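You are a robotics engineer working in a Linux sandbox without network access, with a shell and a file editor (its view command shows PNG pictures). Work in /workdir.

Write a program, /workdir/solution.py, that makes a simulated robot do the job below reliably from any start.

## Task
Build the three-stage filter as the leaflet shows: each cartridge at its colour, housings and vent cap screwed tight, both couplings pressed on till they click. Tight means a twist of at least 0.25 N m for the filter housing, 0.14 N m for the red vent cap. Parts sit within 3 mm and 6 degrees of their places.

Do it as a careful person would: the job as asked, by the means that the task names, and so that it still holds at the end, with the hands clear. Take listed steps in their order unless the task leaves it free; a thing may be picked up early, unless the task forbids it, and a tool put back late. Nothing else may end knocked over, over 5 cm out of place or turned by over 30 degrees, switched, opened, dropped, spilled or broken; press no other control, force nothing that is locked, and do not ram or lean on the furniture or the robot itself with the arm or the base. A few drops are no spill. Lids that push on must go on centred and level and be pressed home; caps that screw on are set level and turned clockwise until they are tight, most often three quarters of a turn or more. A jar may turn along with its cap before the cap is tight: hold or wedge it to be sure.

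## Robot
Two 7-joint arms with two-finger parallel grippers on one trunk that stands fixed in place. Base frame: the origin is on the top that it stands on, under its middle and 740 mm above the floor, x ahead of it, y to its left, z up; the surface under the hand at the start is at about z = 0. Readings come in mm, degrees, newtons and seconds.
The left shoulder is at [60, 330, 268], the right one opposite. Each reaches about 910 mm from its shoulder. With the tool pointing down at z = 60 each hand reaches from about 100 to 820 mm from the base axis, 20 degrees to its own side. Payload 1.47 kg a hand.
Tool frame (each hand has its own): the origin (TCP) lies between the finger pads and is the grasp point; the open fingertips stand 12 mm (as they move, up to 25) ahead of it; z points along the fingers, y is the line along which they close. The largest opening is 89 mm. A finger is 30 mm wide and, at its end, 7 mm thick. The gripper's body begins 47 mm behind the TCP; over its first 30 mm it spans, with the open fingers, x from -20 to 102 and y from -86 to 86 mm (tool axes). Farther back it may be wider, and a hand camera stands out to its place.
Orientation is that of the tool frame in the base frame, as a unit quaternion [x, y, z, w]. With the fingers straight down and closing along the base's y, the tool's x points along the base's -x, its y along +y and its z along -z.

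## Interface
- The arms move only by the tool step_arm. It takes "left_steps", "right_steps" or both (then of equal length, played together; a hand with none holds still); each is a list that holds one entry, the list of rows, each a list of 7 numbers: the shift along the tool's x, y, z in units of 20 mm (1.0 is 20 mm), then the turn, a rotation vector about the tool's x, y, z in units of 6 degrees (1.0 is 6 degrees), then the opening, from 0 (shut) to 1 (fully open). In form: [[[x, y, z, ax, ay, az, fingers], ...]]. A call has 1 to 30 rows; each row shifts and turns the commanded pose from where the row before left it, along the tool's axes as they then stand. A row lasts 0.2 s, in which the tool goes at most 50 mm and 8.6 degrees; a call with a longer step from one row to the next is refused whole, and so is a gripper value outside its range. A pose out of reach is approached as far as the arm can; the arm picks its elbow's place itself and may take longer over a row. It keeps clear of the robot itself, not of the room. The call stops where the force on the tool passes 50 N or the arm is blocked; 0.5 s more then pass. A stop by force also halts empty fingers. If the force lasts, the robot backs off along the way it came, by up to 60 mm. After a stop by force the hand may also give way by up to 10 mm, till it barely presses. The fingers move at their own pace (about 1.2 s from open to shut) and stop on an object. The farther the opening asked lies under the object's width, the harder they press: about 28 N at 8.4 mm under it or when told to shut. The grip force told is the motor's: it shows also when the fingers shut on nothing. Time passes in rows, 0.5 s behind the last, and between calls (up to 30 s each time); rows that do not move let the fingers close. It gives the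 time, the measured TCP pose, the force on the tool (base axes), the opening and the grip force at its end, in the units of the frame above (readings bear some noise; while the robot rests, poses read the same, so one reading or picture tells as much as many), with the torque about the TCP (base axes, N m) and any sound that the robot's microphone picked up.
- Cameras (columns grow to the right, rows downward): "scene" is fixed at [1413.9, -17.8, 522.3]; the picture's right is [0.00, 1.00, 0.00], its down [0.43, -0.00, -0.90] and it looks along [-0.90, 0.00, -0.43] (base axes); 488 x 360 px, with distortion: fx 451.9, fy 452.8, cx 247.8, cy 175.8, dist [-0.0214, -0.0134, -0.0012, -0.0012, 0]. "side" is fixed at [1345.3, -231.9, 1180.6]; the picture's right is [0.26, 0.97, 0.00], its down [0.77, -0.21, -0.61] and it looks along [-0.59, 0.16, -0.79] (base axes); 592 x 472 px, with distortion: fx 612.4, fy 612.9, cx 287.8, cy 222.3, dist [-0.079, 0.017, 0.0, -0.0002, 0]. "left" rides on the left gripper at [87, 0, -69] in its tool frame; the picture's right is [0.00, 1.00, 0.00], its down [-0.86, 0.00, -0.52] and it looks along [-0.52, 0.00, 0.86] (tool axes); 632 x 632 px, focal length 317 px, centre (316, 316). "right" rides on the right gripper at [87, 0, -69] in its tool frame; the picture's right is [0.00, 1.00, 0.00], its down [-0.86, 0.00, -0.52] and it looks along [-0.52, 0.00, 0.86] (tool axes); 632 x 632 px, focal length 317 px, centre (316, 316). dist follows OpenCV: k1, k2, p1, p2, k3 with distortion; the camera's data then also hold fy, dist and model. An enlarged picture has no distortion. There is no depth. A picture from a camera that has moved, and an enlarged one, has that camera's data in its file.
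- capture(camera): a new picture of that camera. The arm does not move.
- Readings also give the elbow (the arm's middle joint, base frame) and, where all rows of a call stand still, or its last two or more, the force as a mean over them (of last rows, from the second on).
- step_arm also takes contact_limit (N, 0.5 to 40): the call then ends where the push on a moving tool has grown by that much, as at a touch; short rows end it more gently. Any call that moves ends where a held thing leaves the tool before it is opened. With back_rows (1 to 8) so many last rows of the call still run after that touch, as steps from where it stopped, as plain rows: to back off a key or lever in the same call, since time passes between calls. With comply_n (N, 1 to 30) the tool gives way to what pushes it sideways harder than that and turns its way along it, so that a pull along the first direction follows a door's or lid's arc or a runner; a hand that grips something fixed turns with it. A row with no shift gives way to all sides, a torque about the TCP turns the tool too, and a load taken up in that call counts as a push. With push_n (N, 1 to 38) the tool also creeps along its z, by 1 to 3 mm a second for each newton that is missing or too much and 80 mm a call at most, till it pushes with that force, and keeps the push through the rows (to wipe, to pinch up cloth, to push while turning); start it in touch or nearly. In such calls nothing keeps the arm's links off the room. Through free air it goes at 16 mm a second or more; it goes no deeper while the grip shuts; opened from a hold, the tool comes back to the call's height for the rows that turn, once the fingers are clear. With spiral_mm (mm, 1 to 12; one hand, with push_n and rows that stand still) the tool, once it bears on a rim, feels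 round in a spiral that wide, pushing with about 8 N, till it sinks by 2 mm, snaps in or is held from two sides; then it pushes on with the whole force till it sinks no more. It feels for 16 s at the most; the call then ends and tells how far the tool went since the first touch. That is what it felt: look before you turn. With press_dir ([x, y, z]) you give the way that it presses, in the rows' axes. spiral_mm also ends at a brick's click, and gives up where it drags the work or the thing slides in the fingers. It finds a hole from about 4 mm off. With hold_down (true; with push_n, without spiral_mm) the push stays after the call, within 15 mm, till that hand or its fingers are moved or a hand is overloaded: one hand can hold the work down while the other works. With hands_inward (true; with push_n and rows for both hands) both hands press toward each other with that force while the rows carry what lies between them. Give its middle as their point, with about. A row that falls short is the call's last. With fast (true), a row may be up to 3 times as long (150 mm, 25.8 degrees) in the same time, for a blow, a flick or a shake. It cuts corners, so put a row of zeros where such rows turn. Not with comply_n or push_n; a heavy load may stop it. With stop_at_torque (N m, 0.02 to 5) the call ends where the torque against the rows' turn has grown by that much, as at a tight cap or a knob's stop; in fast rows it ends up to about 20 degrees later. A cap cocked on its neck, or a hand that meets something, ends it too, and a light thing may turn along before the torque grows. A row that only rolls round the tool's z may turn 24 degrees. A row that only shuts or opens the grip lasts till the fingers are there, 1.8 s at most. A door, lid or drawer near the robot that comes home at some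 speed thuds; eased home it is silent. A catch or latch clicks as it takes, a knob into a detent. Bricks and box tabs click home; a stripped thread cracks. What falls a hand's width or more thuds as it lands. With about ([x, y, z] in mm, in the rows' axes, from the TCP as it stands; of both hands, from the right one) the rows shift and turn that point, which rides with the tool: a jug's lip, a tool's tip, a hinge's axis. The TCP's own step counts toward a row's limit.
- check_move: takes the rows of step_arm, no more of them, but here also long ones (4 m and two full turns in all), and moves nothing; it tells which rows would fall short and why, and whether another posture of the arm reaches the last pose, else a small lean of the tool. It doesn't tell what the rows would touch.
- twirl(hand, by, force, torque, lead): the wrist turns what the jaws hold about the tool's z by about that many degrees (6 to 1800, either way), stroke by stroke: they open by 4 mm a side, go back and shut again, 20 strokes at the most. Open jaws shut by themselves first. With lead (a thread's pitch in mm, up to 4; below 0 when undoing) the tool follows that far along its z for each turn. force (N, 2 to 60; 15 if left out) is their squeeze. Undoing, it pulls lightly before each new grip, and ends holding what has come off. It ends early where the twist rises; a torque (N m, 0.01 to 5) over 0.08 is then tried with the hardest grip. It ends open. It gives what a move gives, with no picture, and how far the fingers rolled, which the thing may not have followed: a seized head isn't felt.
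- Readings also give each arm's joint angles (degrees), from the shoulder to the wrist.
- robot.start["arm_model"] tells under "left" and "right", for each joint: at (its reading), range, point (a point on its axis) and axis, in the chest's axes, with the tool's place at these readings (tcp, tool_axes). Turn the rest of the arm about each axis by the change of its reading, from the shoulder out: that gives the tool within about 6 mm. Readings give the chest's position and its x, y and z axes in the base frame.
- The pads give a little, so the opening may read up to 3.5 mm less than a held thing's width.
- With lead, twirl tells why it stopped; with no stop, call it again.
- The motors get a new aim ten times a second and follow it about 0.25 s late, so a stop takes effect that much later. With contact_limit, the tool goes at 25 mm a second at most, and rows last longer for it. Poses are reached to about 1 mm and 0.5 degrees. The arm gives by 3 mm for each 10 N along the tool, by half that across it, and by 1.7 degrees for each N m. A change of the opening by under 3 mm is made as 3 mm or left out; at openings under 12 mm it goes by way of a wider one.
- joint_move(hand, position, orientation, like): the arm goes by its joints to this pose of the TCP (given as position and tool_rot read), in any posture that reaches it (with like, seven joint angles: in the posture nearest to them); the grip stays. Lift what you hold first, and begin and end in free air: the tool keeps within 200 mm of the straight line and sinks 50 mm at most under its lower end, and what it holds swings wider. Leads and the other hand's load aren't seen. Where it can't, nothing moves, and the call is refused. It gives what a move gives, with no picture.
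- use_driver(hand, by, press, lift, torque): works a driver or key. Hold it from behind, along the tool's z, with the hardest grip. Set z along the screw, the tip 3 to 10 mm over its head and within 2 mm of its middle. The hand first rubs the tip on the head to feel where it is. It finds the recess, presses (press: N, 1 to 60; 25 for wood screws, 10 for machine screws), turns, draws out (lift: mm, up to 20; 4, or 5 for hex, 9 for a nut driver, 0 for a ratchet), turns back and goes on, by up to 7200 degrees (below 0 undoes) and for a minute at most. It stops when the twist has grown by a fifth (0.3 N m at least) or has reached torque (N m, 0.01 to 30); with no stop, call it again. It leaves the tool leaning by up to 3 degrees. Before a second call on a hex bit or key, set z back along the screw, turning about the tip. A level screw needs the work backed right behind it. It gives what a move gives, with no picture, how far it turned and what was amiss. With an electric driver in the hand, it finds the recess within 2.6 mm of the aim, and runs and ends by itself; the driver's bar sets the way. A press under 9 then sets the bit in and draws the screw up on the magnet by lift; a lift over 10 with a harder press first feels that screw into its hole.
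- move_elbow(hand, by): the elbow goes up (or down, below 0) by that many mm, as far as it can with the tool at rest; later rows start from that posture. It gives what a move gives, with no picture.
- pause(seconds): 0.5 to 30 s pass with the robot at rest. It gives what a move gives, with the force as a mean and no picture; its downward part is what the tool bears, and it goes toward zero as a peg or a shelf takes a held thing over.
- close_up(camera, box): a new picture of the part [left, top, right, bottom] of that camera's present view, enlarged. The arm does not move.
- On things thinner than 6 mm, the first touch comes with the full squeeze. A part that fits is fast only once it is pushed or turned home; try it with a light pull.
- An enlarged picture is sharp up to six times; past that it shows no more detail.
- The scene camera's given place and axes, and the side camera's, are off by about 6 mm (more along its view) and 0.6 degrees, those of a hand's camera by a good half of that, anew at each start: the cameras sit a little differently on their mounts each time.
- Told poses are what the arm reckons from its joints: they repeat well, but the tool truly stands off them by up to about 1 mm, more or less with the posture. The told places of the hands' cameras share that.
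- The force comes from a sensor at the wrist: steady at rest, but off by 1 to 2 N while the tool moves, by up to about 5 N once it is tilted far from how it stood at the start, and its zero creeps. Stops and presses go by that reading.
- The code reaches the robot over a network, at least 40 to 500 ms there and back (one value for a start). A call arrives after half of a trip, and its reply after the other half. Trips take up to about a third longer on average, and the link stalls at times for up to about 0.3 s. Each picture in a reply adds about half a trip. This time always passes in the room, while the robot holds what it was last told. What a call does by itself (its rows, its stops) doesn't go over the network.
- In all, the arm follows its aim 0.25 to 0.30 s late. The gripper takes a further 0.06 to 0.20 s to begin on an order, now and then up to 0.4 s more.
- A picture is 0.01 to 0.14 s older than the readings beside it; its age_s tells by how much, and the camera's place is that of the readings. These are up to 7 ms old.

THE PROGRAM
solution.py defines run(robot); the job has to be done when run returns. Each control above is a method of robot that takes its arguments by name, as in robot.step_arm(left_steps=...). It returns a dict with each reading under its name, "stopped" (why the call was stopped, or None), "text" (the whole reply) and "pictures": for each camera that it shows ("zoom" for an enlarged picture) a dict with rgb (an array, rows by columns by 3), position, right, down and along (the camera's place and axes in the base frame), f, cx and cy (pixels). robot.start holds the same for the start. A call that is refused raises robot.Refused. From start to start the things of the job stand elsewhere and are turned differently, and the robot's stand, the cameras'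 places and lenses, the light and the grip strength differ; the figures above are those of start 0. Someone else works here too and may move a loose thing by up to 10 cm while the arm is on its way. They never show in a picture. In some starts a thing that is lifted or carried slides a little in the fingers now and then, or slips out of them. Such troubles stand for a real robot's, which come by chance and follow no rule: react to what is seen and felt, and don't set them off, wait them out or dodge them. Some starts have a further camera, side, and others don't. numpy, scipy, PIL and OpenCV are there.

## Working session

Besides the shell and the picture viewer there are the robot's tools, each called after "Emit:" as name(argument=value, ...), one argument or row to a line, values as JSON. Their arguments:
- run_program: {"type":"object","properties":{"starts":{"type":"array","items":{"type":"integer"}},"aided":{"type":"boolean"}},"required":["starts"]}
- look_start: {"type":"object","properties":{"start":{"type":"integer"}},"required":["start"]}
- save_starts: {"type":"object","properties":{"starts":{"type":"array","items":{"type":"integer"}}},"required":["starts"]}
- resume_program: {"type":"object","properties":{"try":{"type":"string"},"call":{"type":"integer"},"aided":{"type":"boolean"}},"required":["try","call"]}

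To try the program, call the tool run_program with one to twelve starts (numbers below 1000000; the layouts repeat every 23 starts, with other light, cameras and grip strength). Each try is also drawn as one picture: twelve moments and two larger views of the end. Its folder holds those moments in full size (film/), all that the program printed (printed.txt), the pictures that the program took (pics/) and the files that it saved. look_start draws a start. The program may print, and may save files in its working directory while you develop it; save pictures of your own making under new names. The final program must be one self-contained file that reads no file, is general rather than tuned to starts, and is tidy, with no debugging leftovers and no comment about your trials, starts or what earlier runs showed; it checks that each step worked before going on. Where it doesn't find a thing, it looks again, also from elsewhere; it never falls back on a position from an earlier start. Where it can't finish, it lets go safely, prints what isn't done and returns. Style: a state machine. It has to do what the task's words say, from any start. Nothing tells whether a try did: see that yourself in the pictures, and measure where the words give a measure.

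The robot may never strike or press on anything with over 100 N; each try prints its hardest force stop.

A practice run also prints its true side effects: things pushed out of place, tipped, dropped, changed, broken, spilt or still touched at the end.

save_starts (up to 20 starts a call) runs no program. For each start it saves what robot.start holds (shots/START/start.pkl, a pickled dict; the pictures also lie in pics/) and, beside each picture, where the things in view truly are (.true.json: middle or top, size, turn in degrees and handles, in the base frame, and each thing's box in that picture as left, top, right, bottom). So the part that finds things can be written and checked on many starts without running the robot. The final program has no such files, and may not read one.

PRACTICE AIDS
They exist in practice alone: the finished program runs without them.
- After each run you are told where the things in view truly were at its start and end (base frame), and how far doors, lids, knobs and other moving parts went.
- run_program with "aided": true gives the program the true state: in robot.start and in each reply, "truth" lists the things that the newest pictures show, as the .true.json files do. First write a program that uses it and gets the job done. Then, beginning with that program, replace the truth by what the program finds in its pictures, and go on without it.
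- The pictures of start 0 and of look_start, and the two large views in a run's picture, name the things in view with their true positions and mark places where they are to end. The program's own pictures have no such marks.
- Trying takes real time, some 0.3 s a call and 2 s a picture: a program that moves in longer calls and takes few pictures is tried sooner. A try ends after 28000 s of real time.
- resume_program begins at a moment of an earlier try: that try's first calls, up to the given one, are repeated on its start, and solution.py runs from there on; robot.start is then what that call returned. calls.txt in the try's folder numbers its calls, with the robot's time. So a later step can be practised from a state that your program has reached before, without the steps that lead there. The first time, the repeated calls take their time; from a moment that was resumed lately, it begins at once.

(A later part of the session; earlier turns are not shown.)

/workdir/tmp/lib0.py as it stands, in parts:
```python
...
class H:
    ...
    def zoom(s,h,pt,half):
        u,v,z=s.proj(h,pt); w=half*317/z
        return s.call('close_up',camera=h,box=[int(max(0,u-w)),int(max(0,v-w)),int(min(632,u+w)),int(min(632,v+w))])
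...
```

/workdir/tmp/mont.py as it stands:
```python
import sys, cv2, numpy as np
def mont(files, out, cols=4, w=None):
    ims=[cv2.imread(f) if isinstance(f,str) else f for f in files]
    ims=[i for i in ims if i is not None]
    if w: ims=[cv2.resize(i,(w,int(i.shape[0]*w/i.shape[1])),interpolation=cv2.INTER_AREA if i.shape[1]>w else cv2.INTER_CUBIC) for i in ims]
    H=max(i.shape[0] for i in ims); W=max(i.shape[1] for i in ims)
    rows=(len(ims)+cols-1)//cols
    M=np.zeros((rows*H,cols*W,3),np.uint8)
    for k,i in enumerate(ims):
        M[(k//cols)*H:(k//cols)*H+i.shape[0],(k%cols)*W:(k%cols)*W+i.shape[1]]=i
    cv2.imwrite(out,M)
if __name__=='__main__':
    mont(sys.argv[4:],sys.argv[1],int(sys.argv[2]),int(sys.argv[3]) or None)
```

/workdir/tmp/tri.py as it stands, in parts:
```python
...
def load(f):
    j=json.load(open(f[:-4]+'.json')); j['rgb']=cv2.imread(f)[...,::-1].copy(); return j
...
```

Emit:
run_program(
  starts=[0],
)

```text
start 0: the program ran to its end; ended at 112 s after 66 calls; force stops 0; side effects: none; picture: runs/007_start0/film.png
truly, at the start (base frame, mm): red seal ring middle [430.0, -57.0, 21.0], turned -6.0 degrees; white sediment cartridge middle [168.0, -73.0, 42.0], turned 154.0 degrees; red seal ring middle [515.0, -66.0, 21.0], turned -6.0 degrees; black carbon cartridge middle [345.0, -19.0, 42.0], turned 165.0 degrees; red seal ring middle [599.0, -75.0, 21.0], turned -6.0 degrees; orange ceramic cartridge middle [247.0, -98.0, 42.0], turned -162.0 degrees; filter housing middle [857.0, 59.0, 29.0], turned -76.0 degrees; filter housing middle [871.0, -83.0, 29.0], turned -77.0 degrees; filter housing middle [745.0, -193.0, 29.0], turned 42.0 degrees; blue hose coupling middle [197.0, 36.0,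 13.0], turned 46.0 degrees; green hose coupling middle [188.0, 241.0, 13.0], turned -109.0 degrees; red vent cap middle [600.0, -209.0, 10.0], turned -119.0 degrees; filter leaflet middle [615.0, 300.0, 133.0], turned 12.0 degrees; seal board middle [515.0, -66.0, 11.0], turned -6.0 degrees
truly, at the end (base frame, mm): red seal ring middle [430.0, -57.0, 21.0], turned -6.0 degrees; white sediment cartridge middle [168.0, -73.0, 42.0], turned 154.0 degrees; red seal ring middle [515.0, -66.0, 21.0], turned -6.0 degrees; black carbon cartridge middle [345.0, -19.0, 42.0], turned 165.0 degrees; red seal ring middle [599.0, -75.0, 21.0], turned -6.0 degrees; orange ceramic cartridge middle [247.0, -98.0, 42.0], turned -162.0 degrees; filter housing middle [857.0, 59.0, 29.0], turned -76.0 degrees; filter housing middle [871.0, -83.0, 29.0], turned -77.0 degrees; filter housing middle [745.0, -193.0, 29.0], turned 42.0 degrees; blue hose coupling middle [197.0, 36.0, 13.0], turned 46.0 degrees; green hose coupling middle [188.0, 241.0, 13.0], turned -109.0 degrees; red vent cap middle [600.0, -209.0, 10.0], turned -119.0 degrees; filter leaflet middle [615.0, 300.0, 133.0], turned 12.0 degrees
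[[ 2.82884300e-03, -9.99991998e-01,  2.82884300e-03],
       [-9.99995999e-01, -2.82884300e-03,  4.00119236e-06],
       [ 4.00119236e-06, -2.82884300e-03, -9.99995999e-01]]))
joint_move {'hand': 'left', 'position': [400.0, 60.0, 330.0], 'orientation': [1.0, -0.0, 0.0, 0.0], 'like': [34.7, -8.8, 3.4, 109.7, 0.5, 79.1, 38.0]} -> None [] 93.1 [399.8, 59.6, 330.1] F [0.0, -0.2, -0.2] T [0.03, 0.01, -0.01] op 24.8 0.0 J [32.9, -8.8, 5.2, 109.7, 0.7, 79.1, 38.1] | []
step_arm {} -> None [] 94.1 [399.9, 59.8, 330.1] F [0.0, -0.2, -0.1] T [0.02, 0.0, -0.02] op 24.8 0.1 J [32.9, -8.8, 5.2, 109.7, 0.7, 79.1, 38.0] | ["left joints allow a turn about the tool's z of: [210.0, -140.0]"]
POSE (array([399.9,  59.8, 330.1]), array([[ 9.999980e-01,  1.999996e-03, -1.999996e-06],
       [ 1.999996e-03, -9.999960e-01,  1.999996e-03],
       [ 1.999996e-06, -1.999996e-03, -9.999980e-01]]))
step_arm {} -> None [] 97.4 [399.9, 59.7, 330.0] F [-0.1, -0.1, -0.1] T [0.01, -0.02, -0.01] op 88.8 0.0 J [32.9, -8.8, 5.2, 109.7, 0.7, 79.1, 38.0] | ["left joints allow a turn about the tool's z of: [210.0, -140.0]"]
POSE (array([399.9,  59.7, 330. ]), array([[ 0.999998,  0.002   ,  0.      ],
       [ 0.002   , -0.999998,  0.      ],
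       [ 0.      ,  0.      , -1.      ]]))
joint_move {'hand': 'left', 'position': [350.0, 450.0, 400.0], 'orientation': [0.76604, -0.64279, 0.0, 0.0], 'like': [-21.2, -29.7, -0.8, 116.2, -0.4, 93.5, -102.0]} -> None [] 102.4 [349.8, 450.1, 400.0] F [-0.1, -0.1, -0.1] T [0.02, -0.01, -0.01] op 88.8 0.1 J [-18.9, -29.7, -2.6, 116.1, -1.1, 93.6, -101.1] | []
joint_move {'hand': 'right', 'position': [196.79, -0.0, 232.46], 'orientation': [0.96593, -0.0, -0.25882, -0.0], 'like': [53.7, -8.1, -1.3, 126.2, 23.4, 82.1, 45.0]} -> None [] 104.4 [196.3, -0.2, 232.0] F [0.1, 0.0, -0.2] T [-0.01, 0.04, 0.0] op 88.8 0.0 J [51.7, -8.2, 0.6, 126.3, 23.6, 82.1, 44.6] | []
joint_move {'hand': 'right', 'position': [400.0, -300.0, 300.0], 'orientation': [1.0, -0.0, 0.0, 0.0], 'like': [4.9, -26.9, 0.1, 130.7, 0.0, 76.2, 5.0]} -> None [] 107.6 [400.6, -299.2, 300.6] F [0.1, -0.2, 0.2] T [0.03, 0.01, 0.0] op 88.8 0.0 J [5.1, -26.7, 0.0, 130.4, 0.1, 76.4, 5.0] | []
joint_move {'hand': 'right', 'position': [70.55, -193.84, 295.65], 'orientation': [0.80671, -0.56486, -0.14224, -0.0996], 'like': [49.8, -91.5, 0.5, 159.6, 18.1, 101.1, 125.0]} -> None [] 111.7 [71.1, -193.7, 295.4] F [0.1, 0.0, 0.3] T [-0.02, 0.01, 0.0] op 88.8 0.1 J [45.7, -91.6, 1.1, 159.4, 19.7, 102.3, 121.5] | []
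```

```bash
cd /workdir; d=$(ls -d runs/* | tail -1); grep -v '^pause' $d/printed.txt | cut -c1-80; ls $d/pics/*.png | xargs -n1 basename | tr '\n' ' '; python3 tmp/mont.py tmp/m1.png 6 320 $(ls $d/pics/*zoom.png | head -n -7);  python3 tmp/mont.py tmp/m2.png 3 0 $(ls $d/pics/*zoom.png | tail -n 7) $(ls $d/pics/*right.png | tail -n 2)
```

```text
joint_move {'hand': 'left', 'position': [250.0, 450.0, 400.0], 'orientation': [0
joint_move {'hand': 'right', 'position': [646.0, 24.0, 176.0], 'orientation': [-
joint_move {'hand': 'right', 'position': [297.3, 40.0, 176.0], 'orientation': [-
joint_move {'hand': 'right', 'position': [656.0, 14.0, 176.0], 'orientation': [0
joint_move {'hand': 'right', 'position': [307.3, 30.0, 176.0], 'orientation': [0
joint_move {'hand': 'right', 'position': [646.0, 4.0, 176.0], 'orientation': [0.
joint_move {'hand': 'right', 'position': [297.3, 20.0, 176.0], 'orientation': [0
joint_move {'hand': 'right', 'position': [636.0, 14.0, 176.0], 'orientation': [1
joint_move {'hand': 'right', 'position': [287.3, 30.0, 176.0], 'orientation': [1
joint_move {'hand': 'right', 'position': [652.96, 20.96, 177.74], 'orientation':
joint_move {'hand': 'right', 'position': [304.26, 36.96, 177.74], 'orientation':
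joint_move {'hand': 'right', 'position': [639.04, 20.96, 174.26], 'orientation':
joint_move {'hand': 'right', 'position': [290.34, 36.96, 174.26], 'orientation':
joint_move {'hand': 'right', 'position': [500.0, -300.0, 300.0], 'orientation': 
joint_move {'hand': 'left', 'position': [400.0, 60.0, 330.0], 'orientation': [-0
step_arm {} -> None [] 79.8 [400.0, 60.0, 329.8] F [0.1, 0.1, 0.2] T [-0.01, 0.0
joint_move {'hand': 'right', 'position': [400.0, -136.03, 408.09], 'orientation'
POSE (array([400.1,  60.1, 329.8]), array([[ 2.82884300e-03, -9.99991998e-01,  2
       [-9.99995999e-01, -2.82884300e-03,  4.00119236e-06],
       [ 4.00119236e-06, -2.82884300e-03, -9.99995999e-01]]))
step_arm {} -> None [] 84.8 [400.1, 60.2, 329.8] F [0.0, 0.1, 0.1] T [-0.01, 0.0
joint_move {'hand': 'right', 'position': [400.0, -136.03, 408.09], 'orientation'
POSE (array([400.1,  60.2, 329.8]), array([[ 2.82884300e-03, -9.99991998e-01,  2
       [-9.99995999e-01, -2.82884300e-03,  4.00119236e-06],
       [ 4.00119236e-06, -2.82884300e-03, -9.99995999e-01]]))
step_arm {} -> None [] 88.4 [400.1, 60.2, 329.7] F [0.0, 0.1, 0.1] T [0.0, 0.01,
joint_move {'hand': 'right', 'position': [400.0, -136.03, 408.09], 'orientation'
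POSE (array([400.1,  60.2, 329.7]), array([[ 2.82884300e-03, -9.99991998e-01,  2
       [-9.99995999e-01, -2.82884300e-03,  4.00119236e-06],
       [ 4.00119236e-06, -2.82884300e-03, -9.99995999e-01]]))
joint_move {'hand': 'left', 'position': [400.0, 60.0, 330.0], 'orientation': [1.
step_arm {} -> None [] 94.1 [399.9, 59.8, 330.1] F [0.0, -0.2, -0.1] T [0.02, 0.
POSE (array([399.9,  59.8, 330.1]), array([[ 9.999980e-01,  1.999996e-03, -1.999
       [ 1.999996e-03, -9.999960e-01,  1.999996e-03],
       [ 1.999996e-06, -1.999996e-03, -9.999980e-01]]))
step_arm {} -> None [] 97.4 [399.9, 59.7, 330.0] F [-0.1, -0.1, -0.1] T [0.01, -
POSE (array([399.9,  59.7, 330. ]), array([[ 0.999998,  0.002   ,  0.      ],
       [ 0.002   , -0.999998,  0.      ],
       [ 0.      ,  0.      , -1.      ]]))
joint_move {'hand': 'left', 'position': [350.0, 450.0, 400.0], 'orientation': [0
joint_move {'hand': 'right', 'position': [196.79, -0.0, 232.46], 'orientation': 
joint_move {'hand': 'right', 'position': [400.0, -300.0, 300.0], 'orientation': 
joint_move {'hand': 'right', 'position': [70.55, -193.84, 295.65], 'orientation'
000_left.png 000_right.png 000_scene.png 000_side.png 005_zoom.png 009_zoom.png 013_zoom.png 017_zoom.png 020_zoom.png 024_zoom.png 028_zoom.png 031_zoom.png 035_zoom.png 039_zoom.png 043_zoom.png 047_zoom.png 053_right.png 054_zoom.png 058_right.png 059_zoom.png 063_right.png 064_zoom.png 068_right.png 069_zoom.png 070_zoom.png 072_right.png 073_zoom.png 074_zoom.png 078_right.png 082_right.png 
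```

View /workdir/tmp/m2.png

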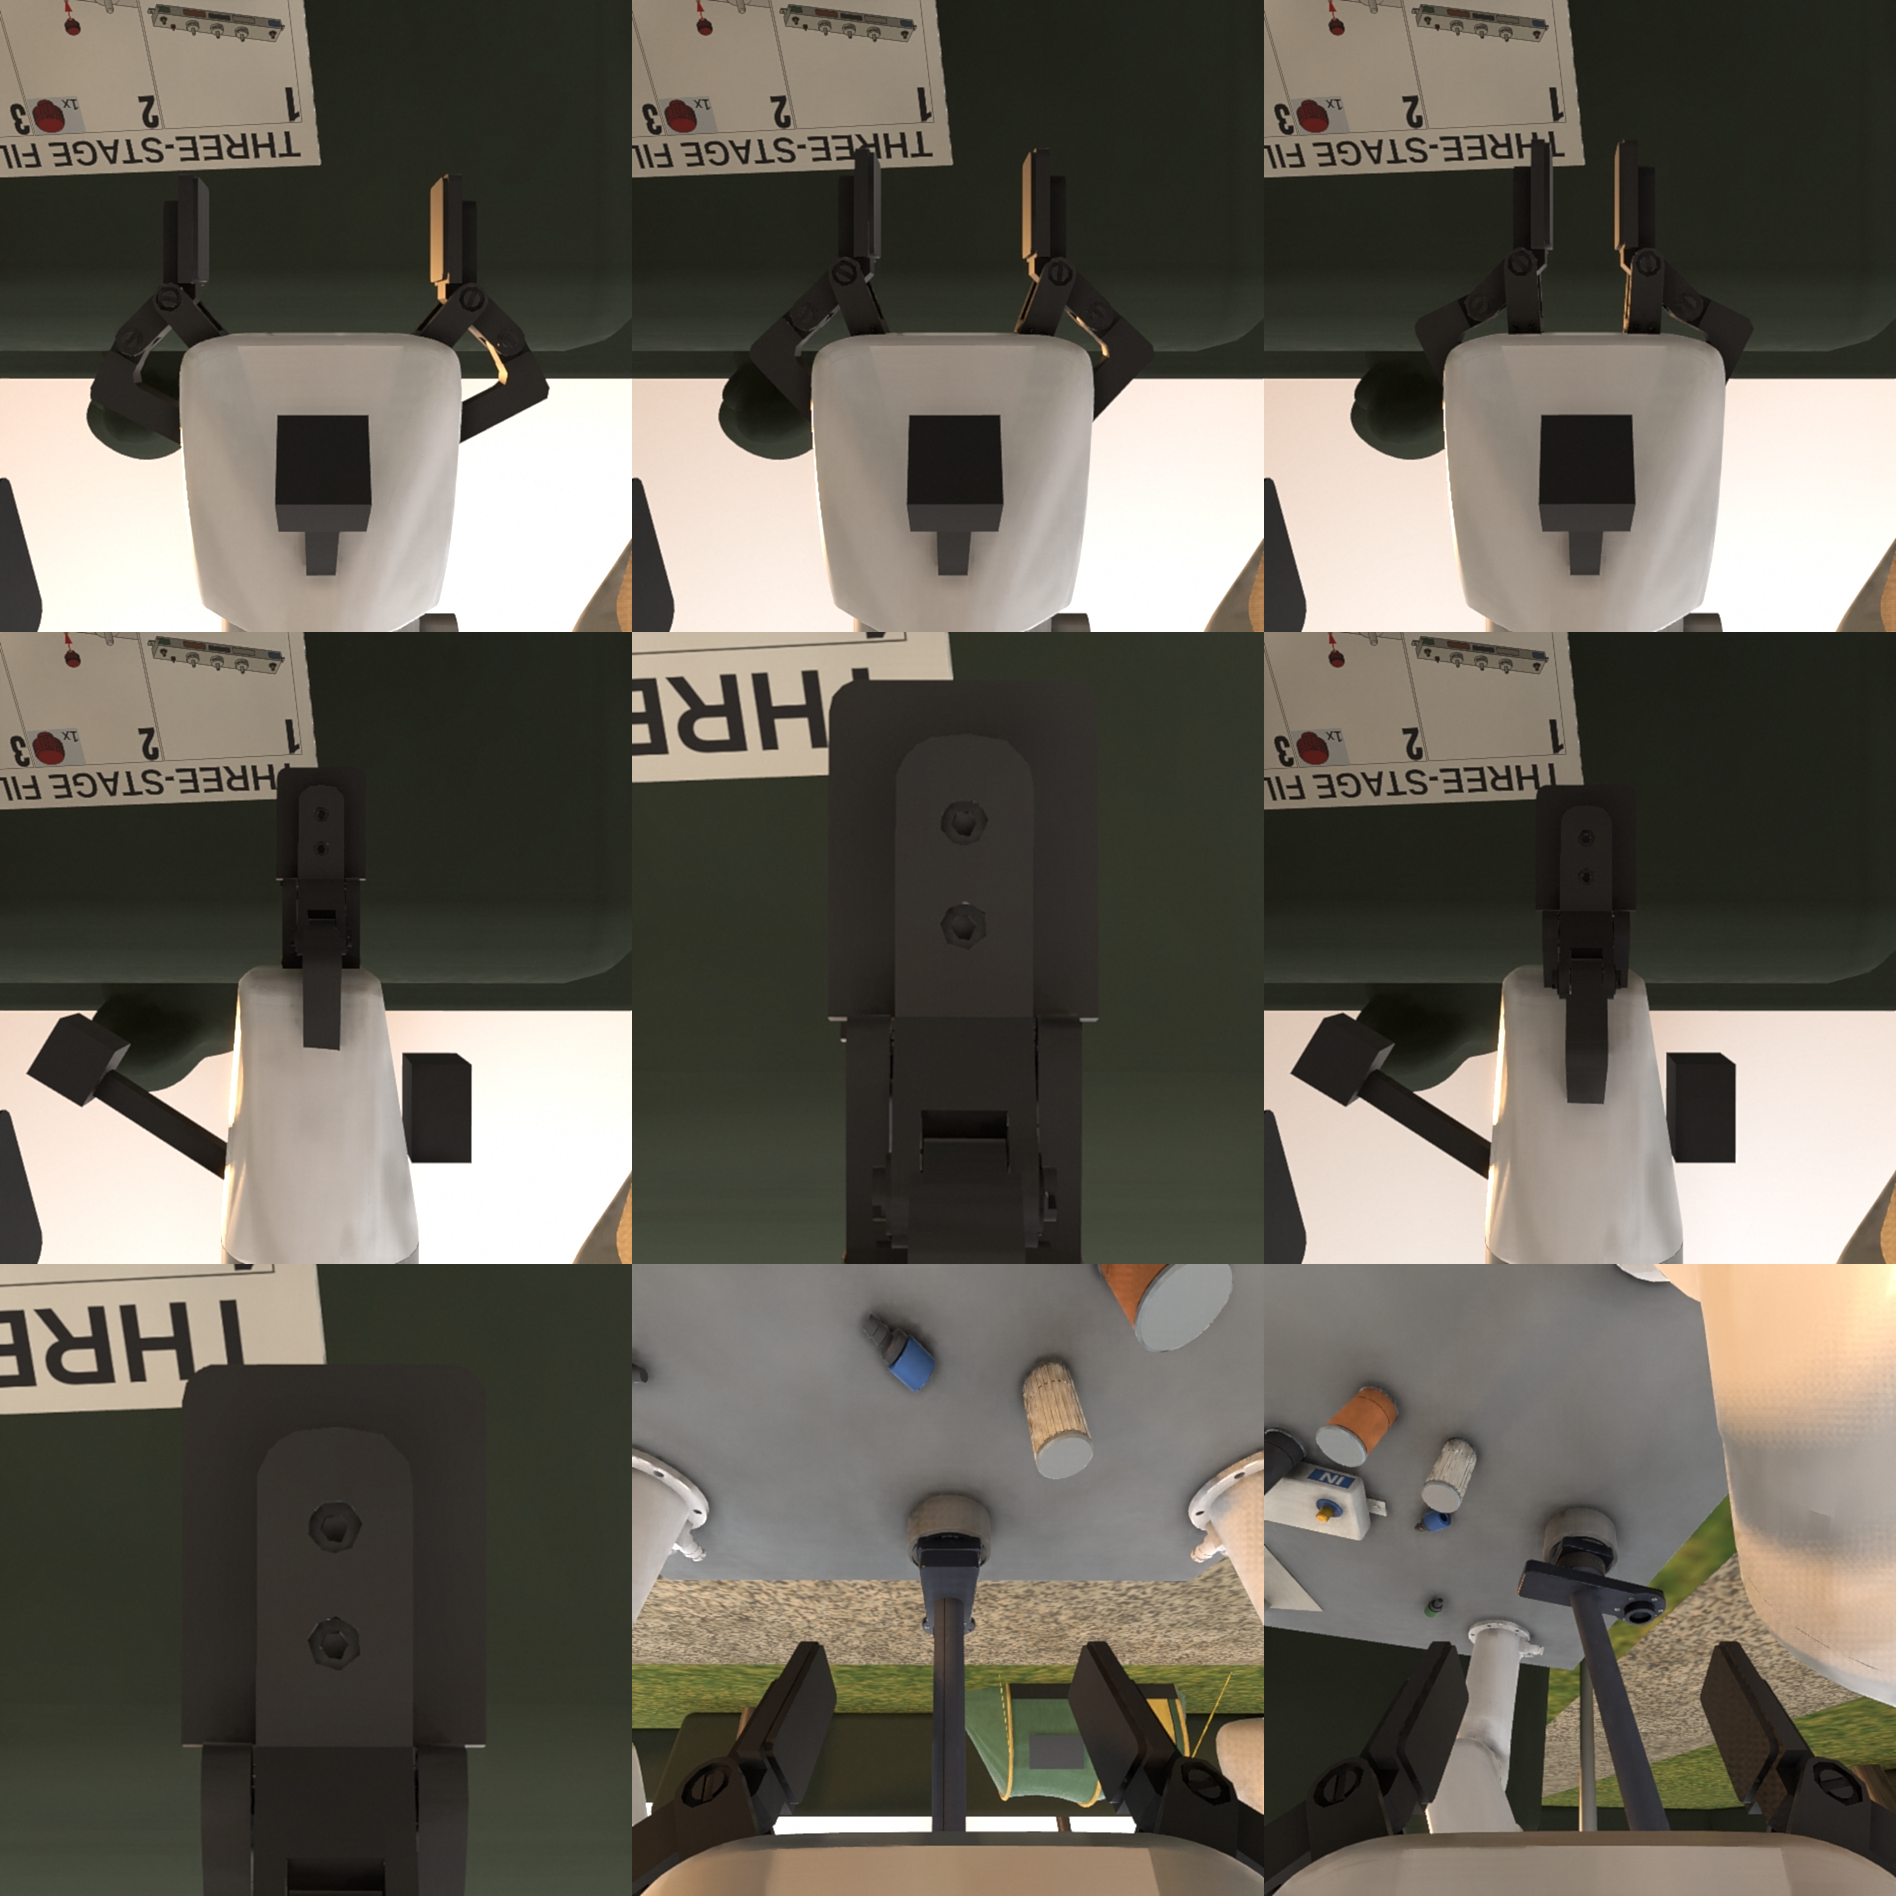

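```bash
cd /workdir; mkdir -p src; cat > tmp/ba.py <<'EOF'
import sys; sys.path.insert(0,'tmp')
from tri import *
from scipy.spatial.transform import Rotation as Rot
from scipy.optimize import least_squares
np.set_printoptions(precision=2,suppress=True,linewidth=160)
A=np.linspace(0,2*np.pi,64,endpoint=False)
def rev(prof,c=(0,0)):
    return np.concatenate([np.c_[c[0]+r*np.cos(A),c[1]+r*np.sin(A),np.full(len(A),z)] for z,r in prof])
def maps(rgb):
    L=np.log(cv2.GaussianBlur(rgb.astype(np.float32),(0,0),0.8)+8); u=L[...,0]-L[...,1]; v=L[...,2]-L[...,1]
    m=(np.hypot(u,v)<0.2)&(L[...,1]>np.log(60)); u=u-np.median(u[m]); v=v-np.median(v[m])
    c=lambda a:np.clip(a,0,1)
    return dict(red=c((u+v)/.7),blue=c((v-u)/.7),green=c(np.minimum(-u,-v)/.28),brass=c((-v-abs(u))/.6),dark=c(1-L[...,1]/5)*3,light=L[...,1]*3)
def proj(j,X,m):
    M=np.array([j['right'],j['down'],j['along']]); Y=(X-j['position'])@M.T
    Y=Rot.from_rotvec(np.radians(m[3:6])).apply(Y)+m[:3]
    return Y[:,:2]/Y[:,2:]*j['f']+[j['cx']+m[6],j['cy']+m[6]]
def samples(j,P,m,mat,rng,step=5):
    px=proj(j,P,m); h=cv2.convexHull(px.astype(np.float32),returnPoints=False).ravel()
    q=px[h]; e=np.roll(q,-1,0)-q; l=np.linalg.norm(e,axis=1); cl=np.r_[0,np.cumsum(l)]
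    s=np.arange(0,cl[-1],step); k=np.searchsorted(cl,s,'right')-1; a=(s-cl[k])/l[k]
    p=q[k]+a[:,None]*e[k]; n=np.c_[e[k,1],-e[k,0]]/l[k,None]; n*=np.sign(((p-q.mean(0))*n).sum(1))[:,None]
    t=np.arange(-rng-4,rng+4.1,1); g=(p[:,None]+t[None,:,None]*n[:,None]).astype(np.float32)
    pr=cv2.remap(j['maps'][mat],g[...,0],g[...,1],cv2.INTER_LINEAR,borderMode=cv2.BORDER_REPLICATE)
    from scipy.ndimage import gaussian_filter1d as gf
    d=-gf(pr,1.3,axis=1,order=1)*3.3; b=(d*np.exp(-.5*(t/rng/1.2)**2))[:,4:-4].argmax(1)+4; r=np.arange(len(b))
    y0,y1,y2=d[r,b-1],d[r,b],d[r,b+1]; off=t[b]+np.clip(.5*(y0-y2)/(y0-2*y1+y2-1e-9),-.5,.5)
    ok=(y1>.25)&(p>4).all(1)&(p<628).all(1)
    return h[k][ok],np.roll(h,-1)[k][ok],a[ok],n[ok],(p+off[:,None]*n)[ok]
def solve(views,model,x,free,rngs,mount):
    for rng in rngs:
        S=[]
        for j in views:
            for k,(mat,P) in enumerate(model(x)):
                px=proj(j,P,mount(x,j))
                if (px.max(0)<0).any() or (px.min(0)>632).any() or abs(px).max()>3000: continue
                S.append((j,k)+samples(j,P,mount(x,j),mat,rng))
        def res(y):
            z=dict(x); z.update(zip(free,y)); Ps=model(z)
            return np.concatenate([((proj(j,Ps[k][1][i]*(1-a[:,None])+Ps[k][1][i2]*a[:,None],mount(z,j))-t)*n).sum(1) for j,k,i,i2,a,n,t in S if len(a)])
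        r=least_squares(res,[x[f] for f in free],loss='cauchy',f_scale=max(1,rng/5),max_nfev=15)
        x.update(zip(free,r.x)); print(rng,len(r.fun),np.median(abs(r.fun)))
    return x
def draw(views,model,x,mount,out,cols=6,w=320):
    from mont import mont
    ims=[]
    for j in views:
        im=j['rgb'][...,::-1].copy()
        for mat,P in model(x):
            px=proj(j,P,mount(x,j))
            if abs(px).max()<5000: cv2.polylines(im,[(cv2.convexHull(px.astype(np.float32))*16).astype(np.int32)],True,(255,255,0),1,cv2.LINE_AA,4)
        ims.append(im)
    mont(ims,out,cols,w)
if __name__=='__main__':
    fs=sorted(glob.glob('runs/007_start0/pics/*zoom.png'))[:12]+[f'runs/006_start0/pics/{i:03d}_zoom.png' for i in (9,14,18,19,24,25,42)]
    V=[load(f) for f in fs]
    for j in V: j['maps']=maps(j['rgb'])
    def model(x):
        o=[]
        for mat,c in(('green',(x['gx'],x['gy'])),('blue',(x['bx'],x['by']))):
            o.append((mat,rev([(x['z0'],x['fr']),(x['fz'],x['fr'])],c)))
            o.append(('brass',rev([(x['fz'],x['nr']),(x['nz']-1.6,x['nr']),(x['nz'],x['nr']-1.6)],c)))
        c=(x['vx'],x['vy'])
        o.append(('red',rev([(x['z0'],x['vr']),(x['vz']-.6,x['vr']),(x['vz'],x['vr']-.6)],c)))
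        o.append(('brass',rev([(x['vz'],x['sr']),(x['sz']-1,x['sr']),(x['sz'],x['sr']-1)],c)))
        return o
    x=dict(gx=697.6,gy=26,bx=297.3,by=29,vx=654.6,vy=62,z0=35,fr=13,fz=38,nr=6,nz=55,vr=8,vz=45,sr=3,sz=54,m0=0,m1=0,m2=0,m3=0,m4=0,m5=0,m6=-.5)
    mount=lambda x,j:np.array([x[f'm{i}'] for i in range(7)])
    x=solve(V,model,x,['gx','gy','bx','by','vx','vy','m0','m1','m2','m3','m4','m5'],[30,20,12],mount)
    x=solve(V,model,x,[k for k in x if k!='m6'],[12,8,6,5],mount)
    print({k:round(float(v),2) for k,v in x.items()})
    draw(V,model,x,mount,'tmp/m1.png',5,380)
    json.dump({k:float(v) for k,v in x.items()},open('tmp/ba0.json','w'))
EOF
time python3 tmp/ba.py
```

```text
30 3889 2.831490215298429
20 3901 1.92568281056416
12 3850 1.8302562442629595
12 3845 0.9317513014890368
8 3747 0.8781444291056585
6 3723 0.8568287362085476
5 3712 0.8403789303761255
{'gx': 699.06, 'gy': 28.56, 'bx': 298.98, 'by': 28.57, 'vx': 655.99, 'vy': 60.53, 'z0': 35.95, 'fr': 12.74, 'fz': 38.52, 'nr': 5.77, 'nz': 55.61, 'vr': 7.76, 'vz': 46.05, 'sr': 2.75, 'sz': 55.07, 'm0': 2.38, 'm1': 1.94, 'm2': 2.11, 'm3': 0.31, 'm4': -0.27, 'm5': 0.1, 'm6': -0.5}
real	0m3.497s
user	0m5.298s
sys	0m0.319s
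```

View /workdir/tmp/m1.png

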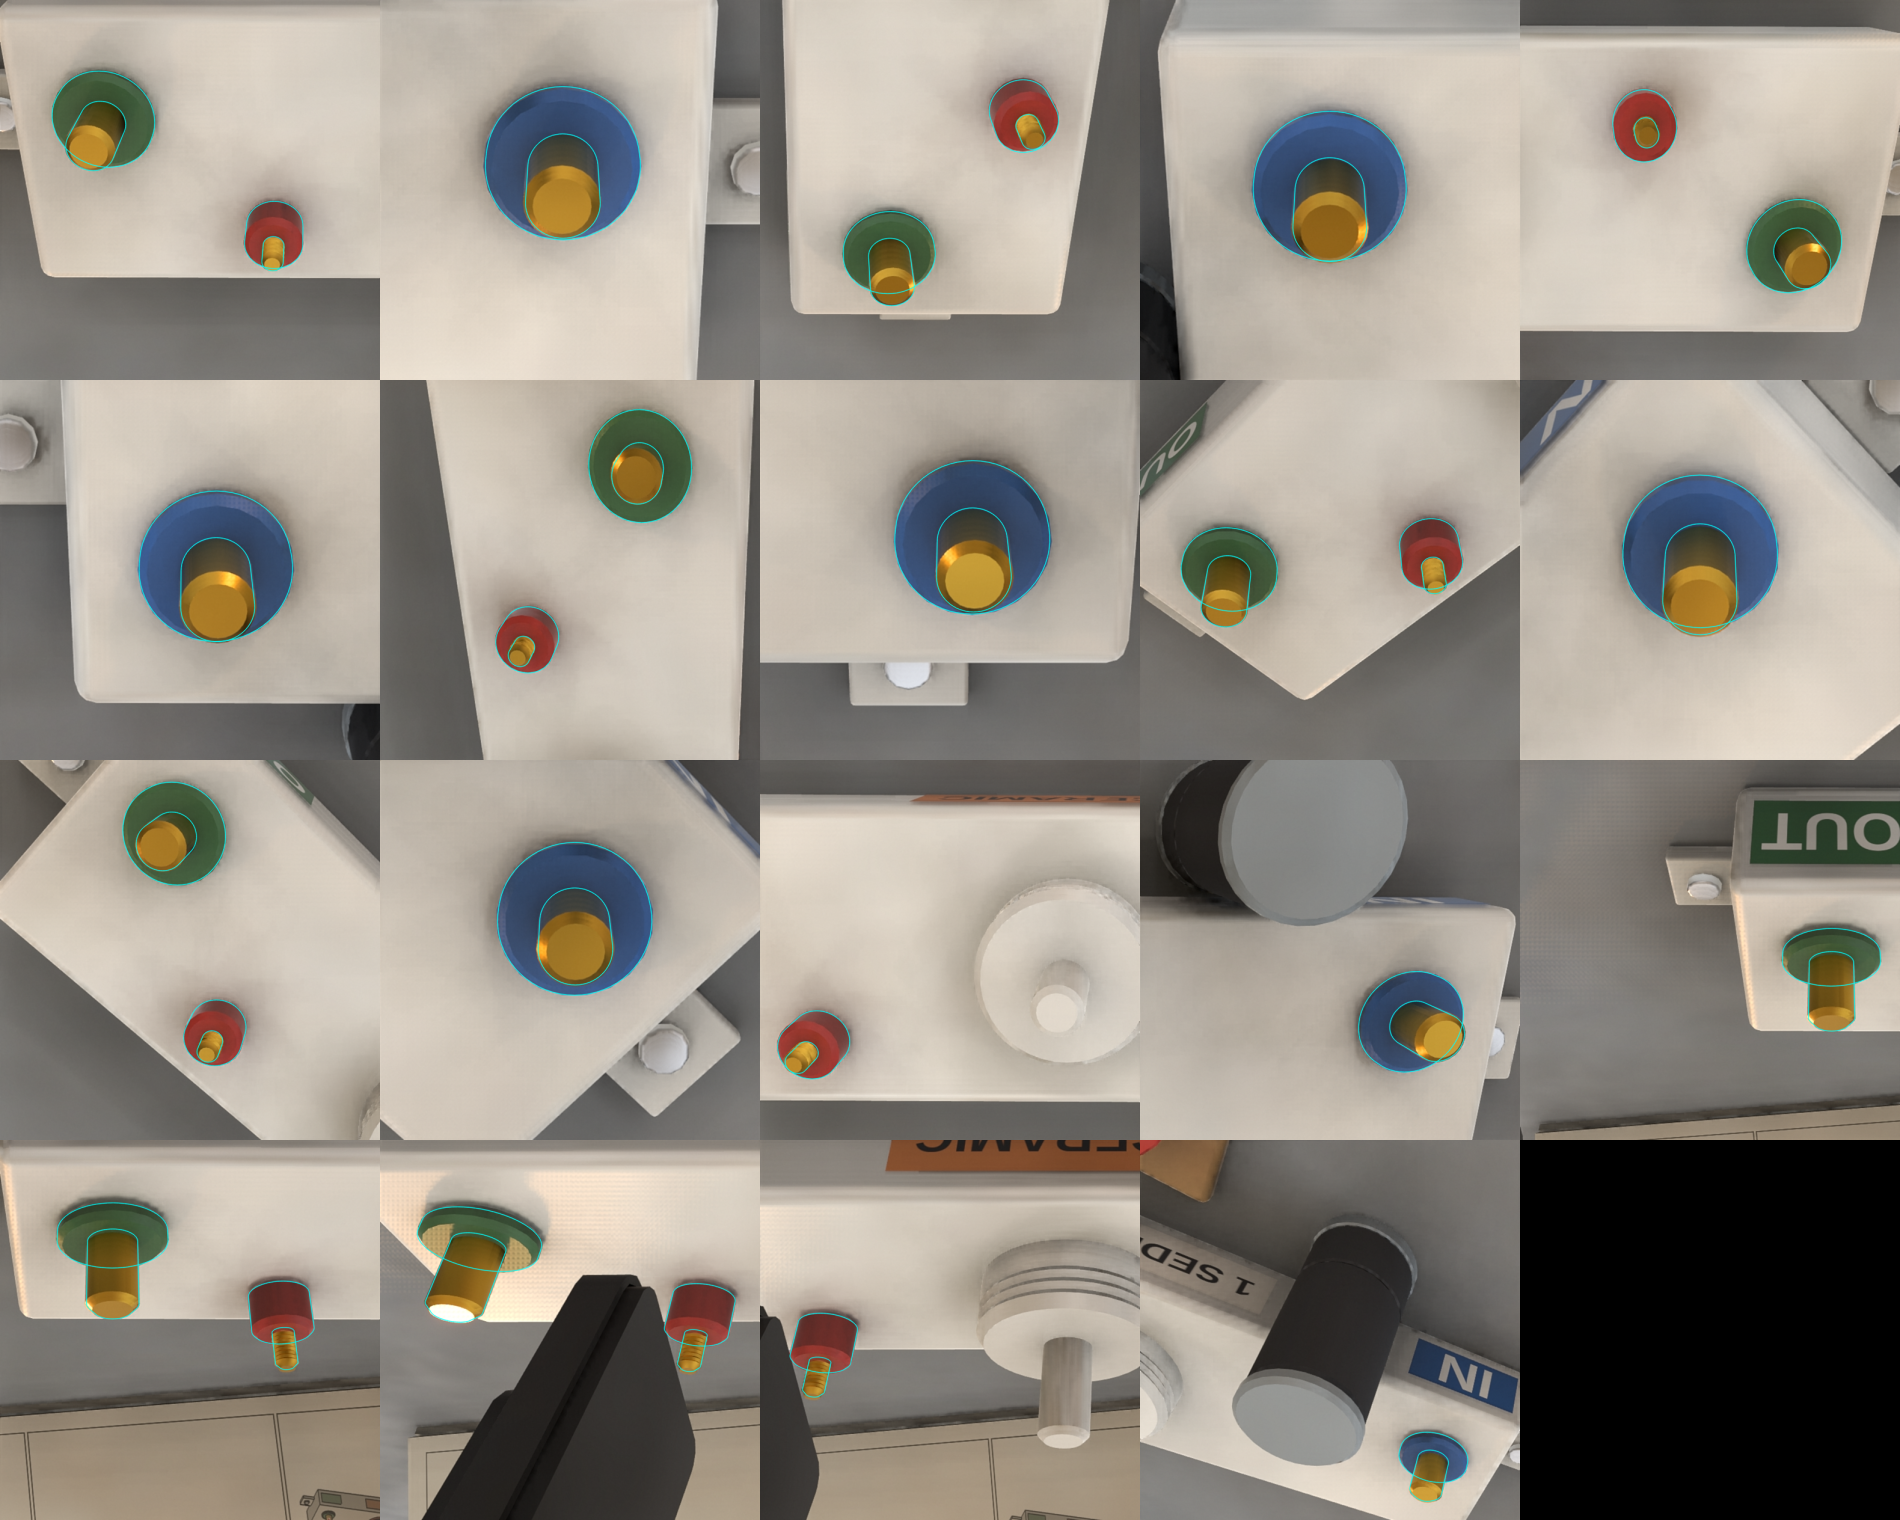

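```bash
cd /workdir; cat > tmp/ba2.py <<'EOF'
from ba import *
x0=json.load(open('tmp/ba0.json')); M=np.array([x0[f'm{i}'] for i in range(7)]); mount=lambda x,j:M
def L(run,ids,kind='zoom'):
    V=[load(f'runs/{run}_start0/pics/{i:03d}_{kind}.png') for i in ids]
    for j in V: j['maps']=maps(j['rgb'])
    return V
def box(c,h,yaw=0):
    g=np.array([[a,b,d] for a in(-1,1) for b in(-1,1) for d in(-1,1)])*h
    return Rot.from_euler('z',yaw,degrees=True).apply(g)+c
def cray(j,u,v):
    Mx=np.array([j['right'],j['down'],j['along']]); R=Rot.from_rotvec(np.radians(M[3:6])).as_matrix()
    d=np.array([(u-j['cx']+.5)/j['f'],(v-j['cy']+.5)/j['f'],1]); d=Mx.T@R.T@d
    return np.array(j['position'])-Mx.T@R.T@M[:3],d/np.linalg.norm(d)
if __name__=='__main__':
    V=L('006',[9,13,25,27,21,29,34,35,40,41,42,18])
    def model(x):
        o=[]
        for dx in(-90,0,90):
            c=(499.02+dx,40.55)
            o+=[('light',rev([(36,22.5),(50,22.5),(52,20.5)],c)),('light',rev([(52,5.75),(74,5.75),(76,4)],c))]
        o.append(('light',box([499,40.55,18],[220,38,18])))
        c=(x['rx'],x['ry']); o+=[('red',rev([(18,x['rr']),(23,x['rr'])],c)),('x',rev([(23,23)],c))][:1 if x.get('fit') else 2]
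        c=(x['cx'],x['cy']); o+=[('red',rev([(x['c0'],x['cr']),(18,x['cr']),(20,11.3)],c)),('red',rev([(0,6.5),(8,6.5)],c))]
        for c in((x['ox'],x['oy']),(x['wx'],x['wy']),(x['kx'],x['ky'])):
            o+=[('light',rev([(81,17.5),(83,17.5),(84,16.5)],c)),('dark',rev([(3,16.8),(81,16.8)],c))]
        a=Rot.from_euler('zy',[0,90],degrees=True); 
        for z0,z1 in((-57,-43),(41,57)):
            P=rev([(z0,28.5),(z1,28.5)]); P=Rot.from_euler('yz',[90,x['hyaw']],degrees=True).apply(P)+[x['hx'],x['hy'],28.5]; o.append(('blue',P))
        return o
    x=dict(rx=599,ry=-75,rr=29,cx=600,cy=-209,cr=12.5,c0=7,ox=247,oy=-98,wx=168,wy=-73,kx=345,ky=-19,hx=745,hy=-193,hyaw=42)
    draw(V,model,x,mount,'tmp/m1.png',4,490)
EOF
python3 tmp/ba2.py
```

```text
(no output)
```

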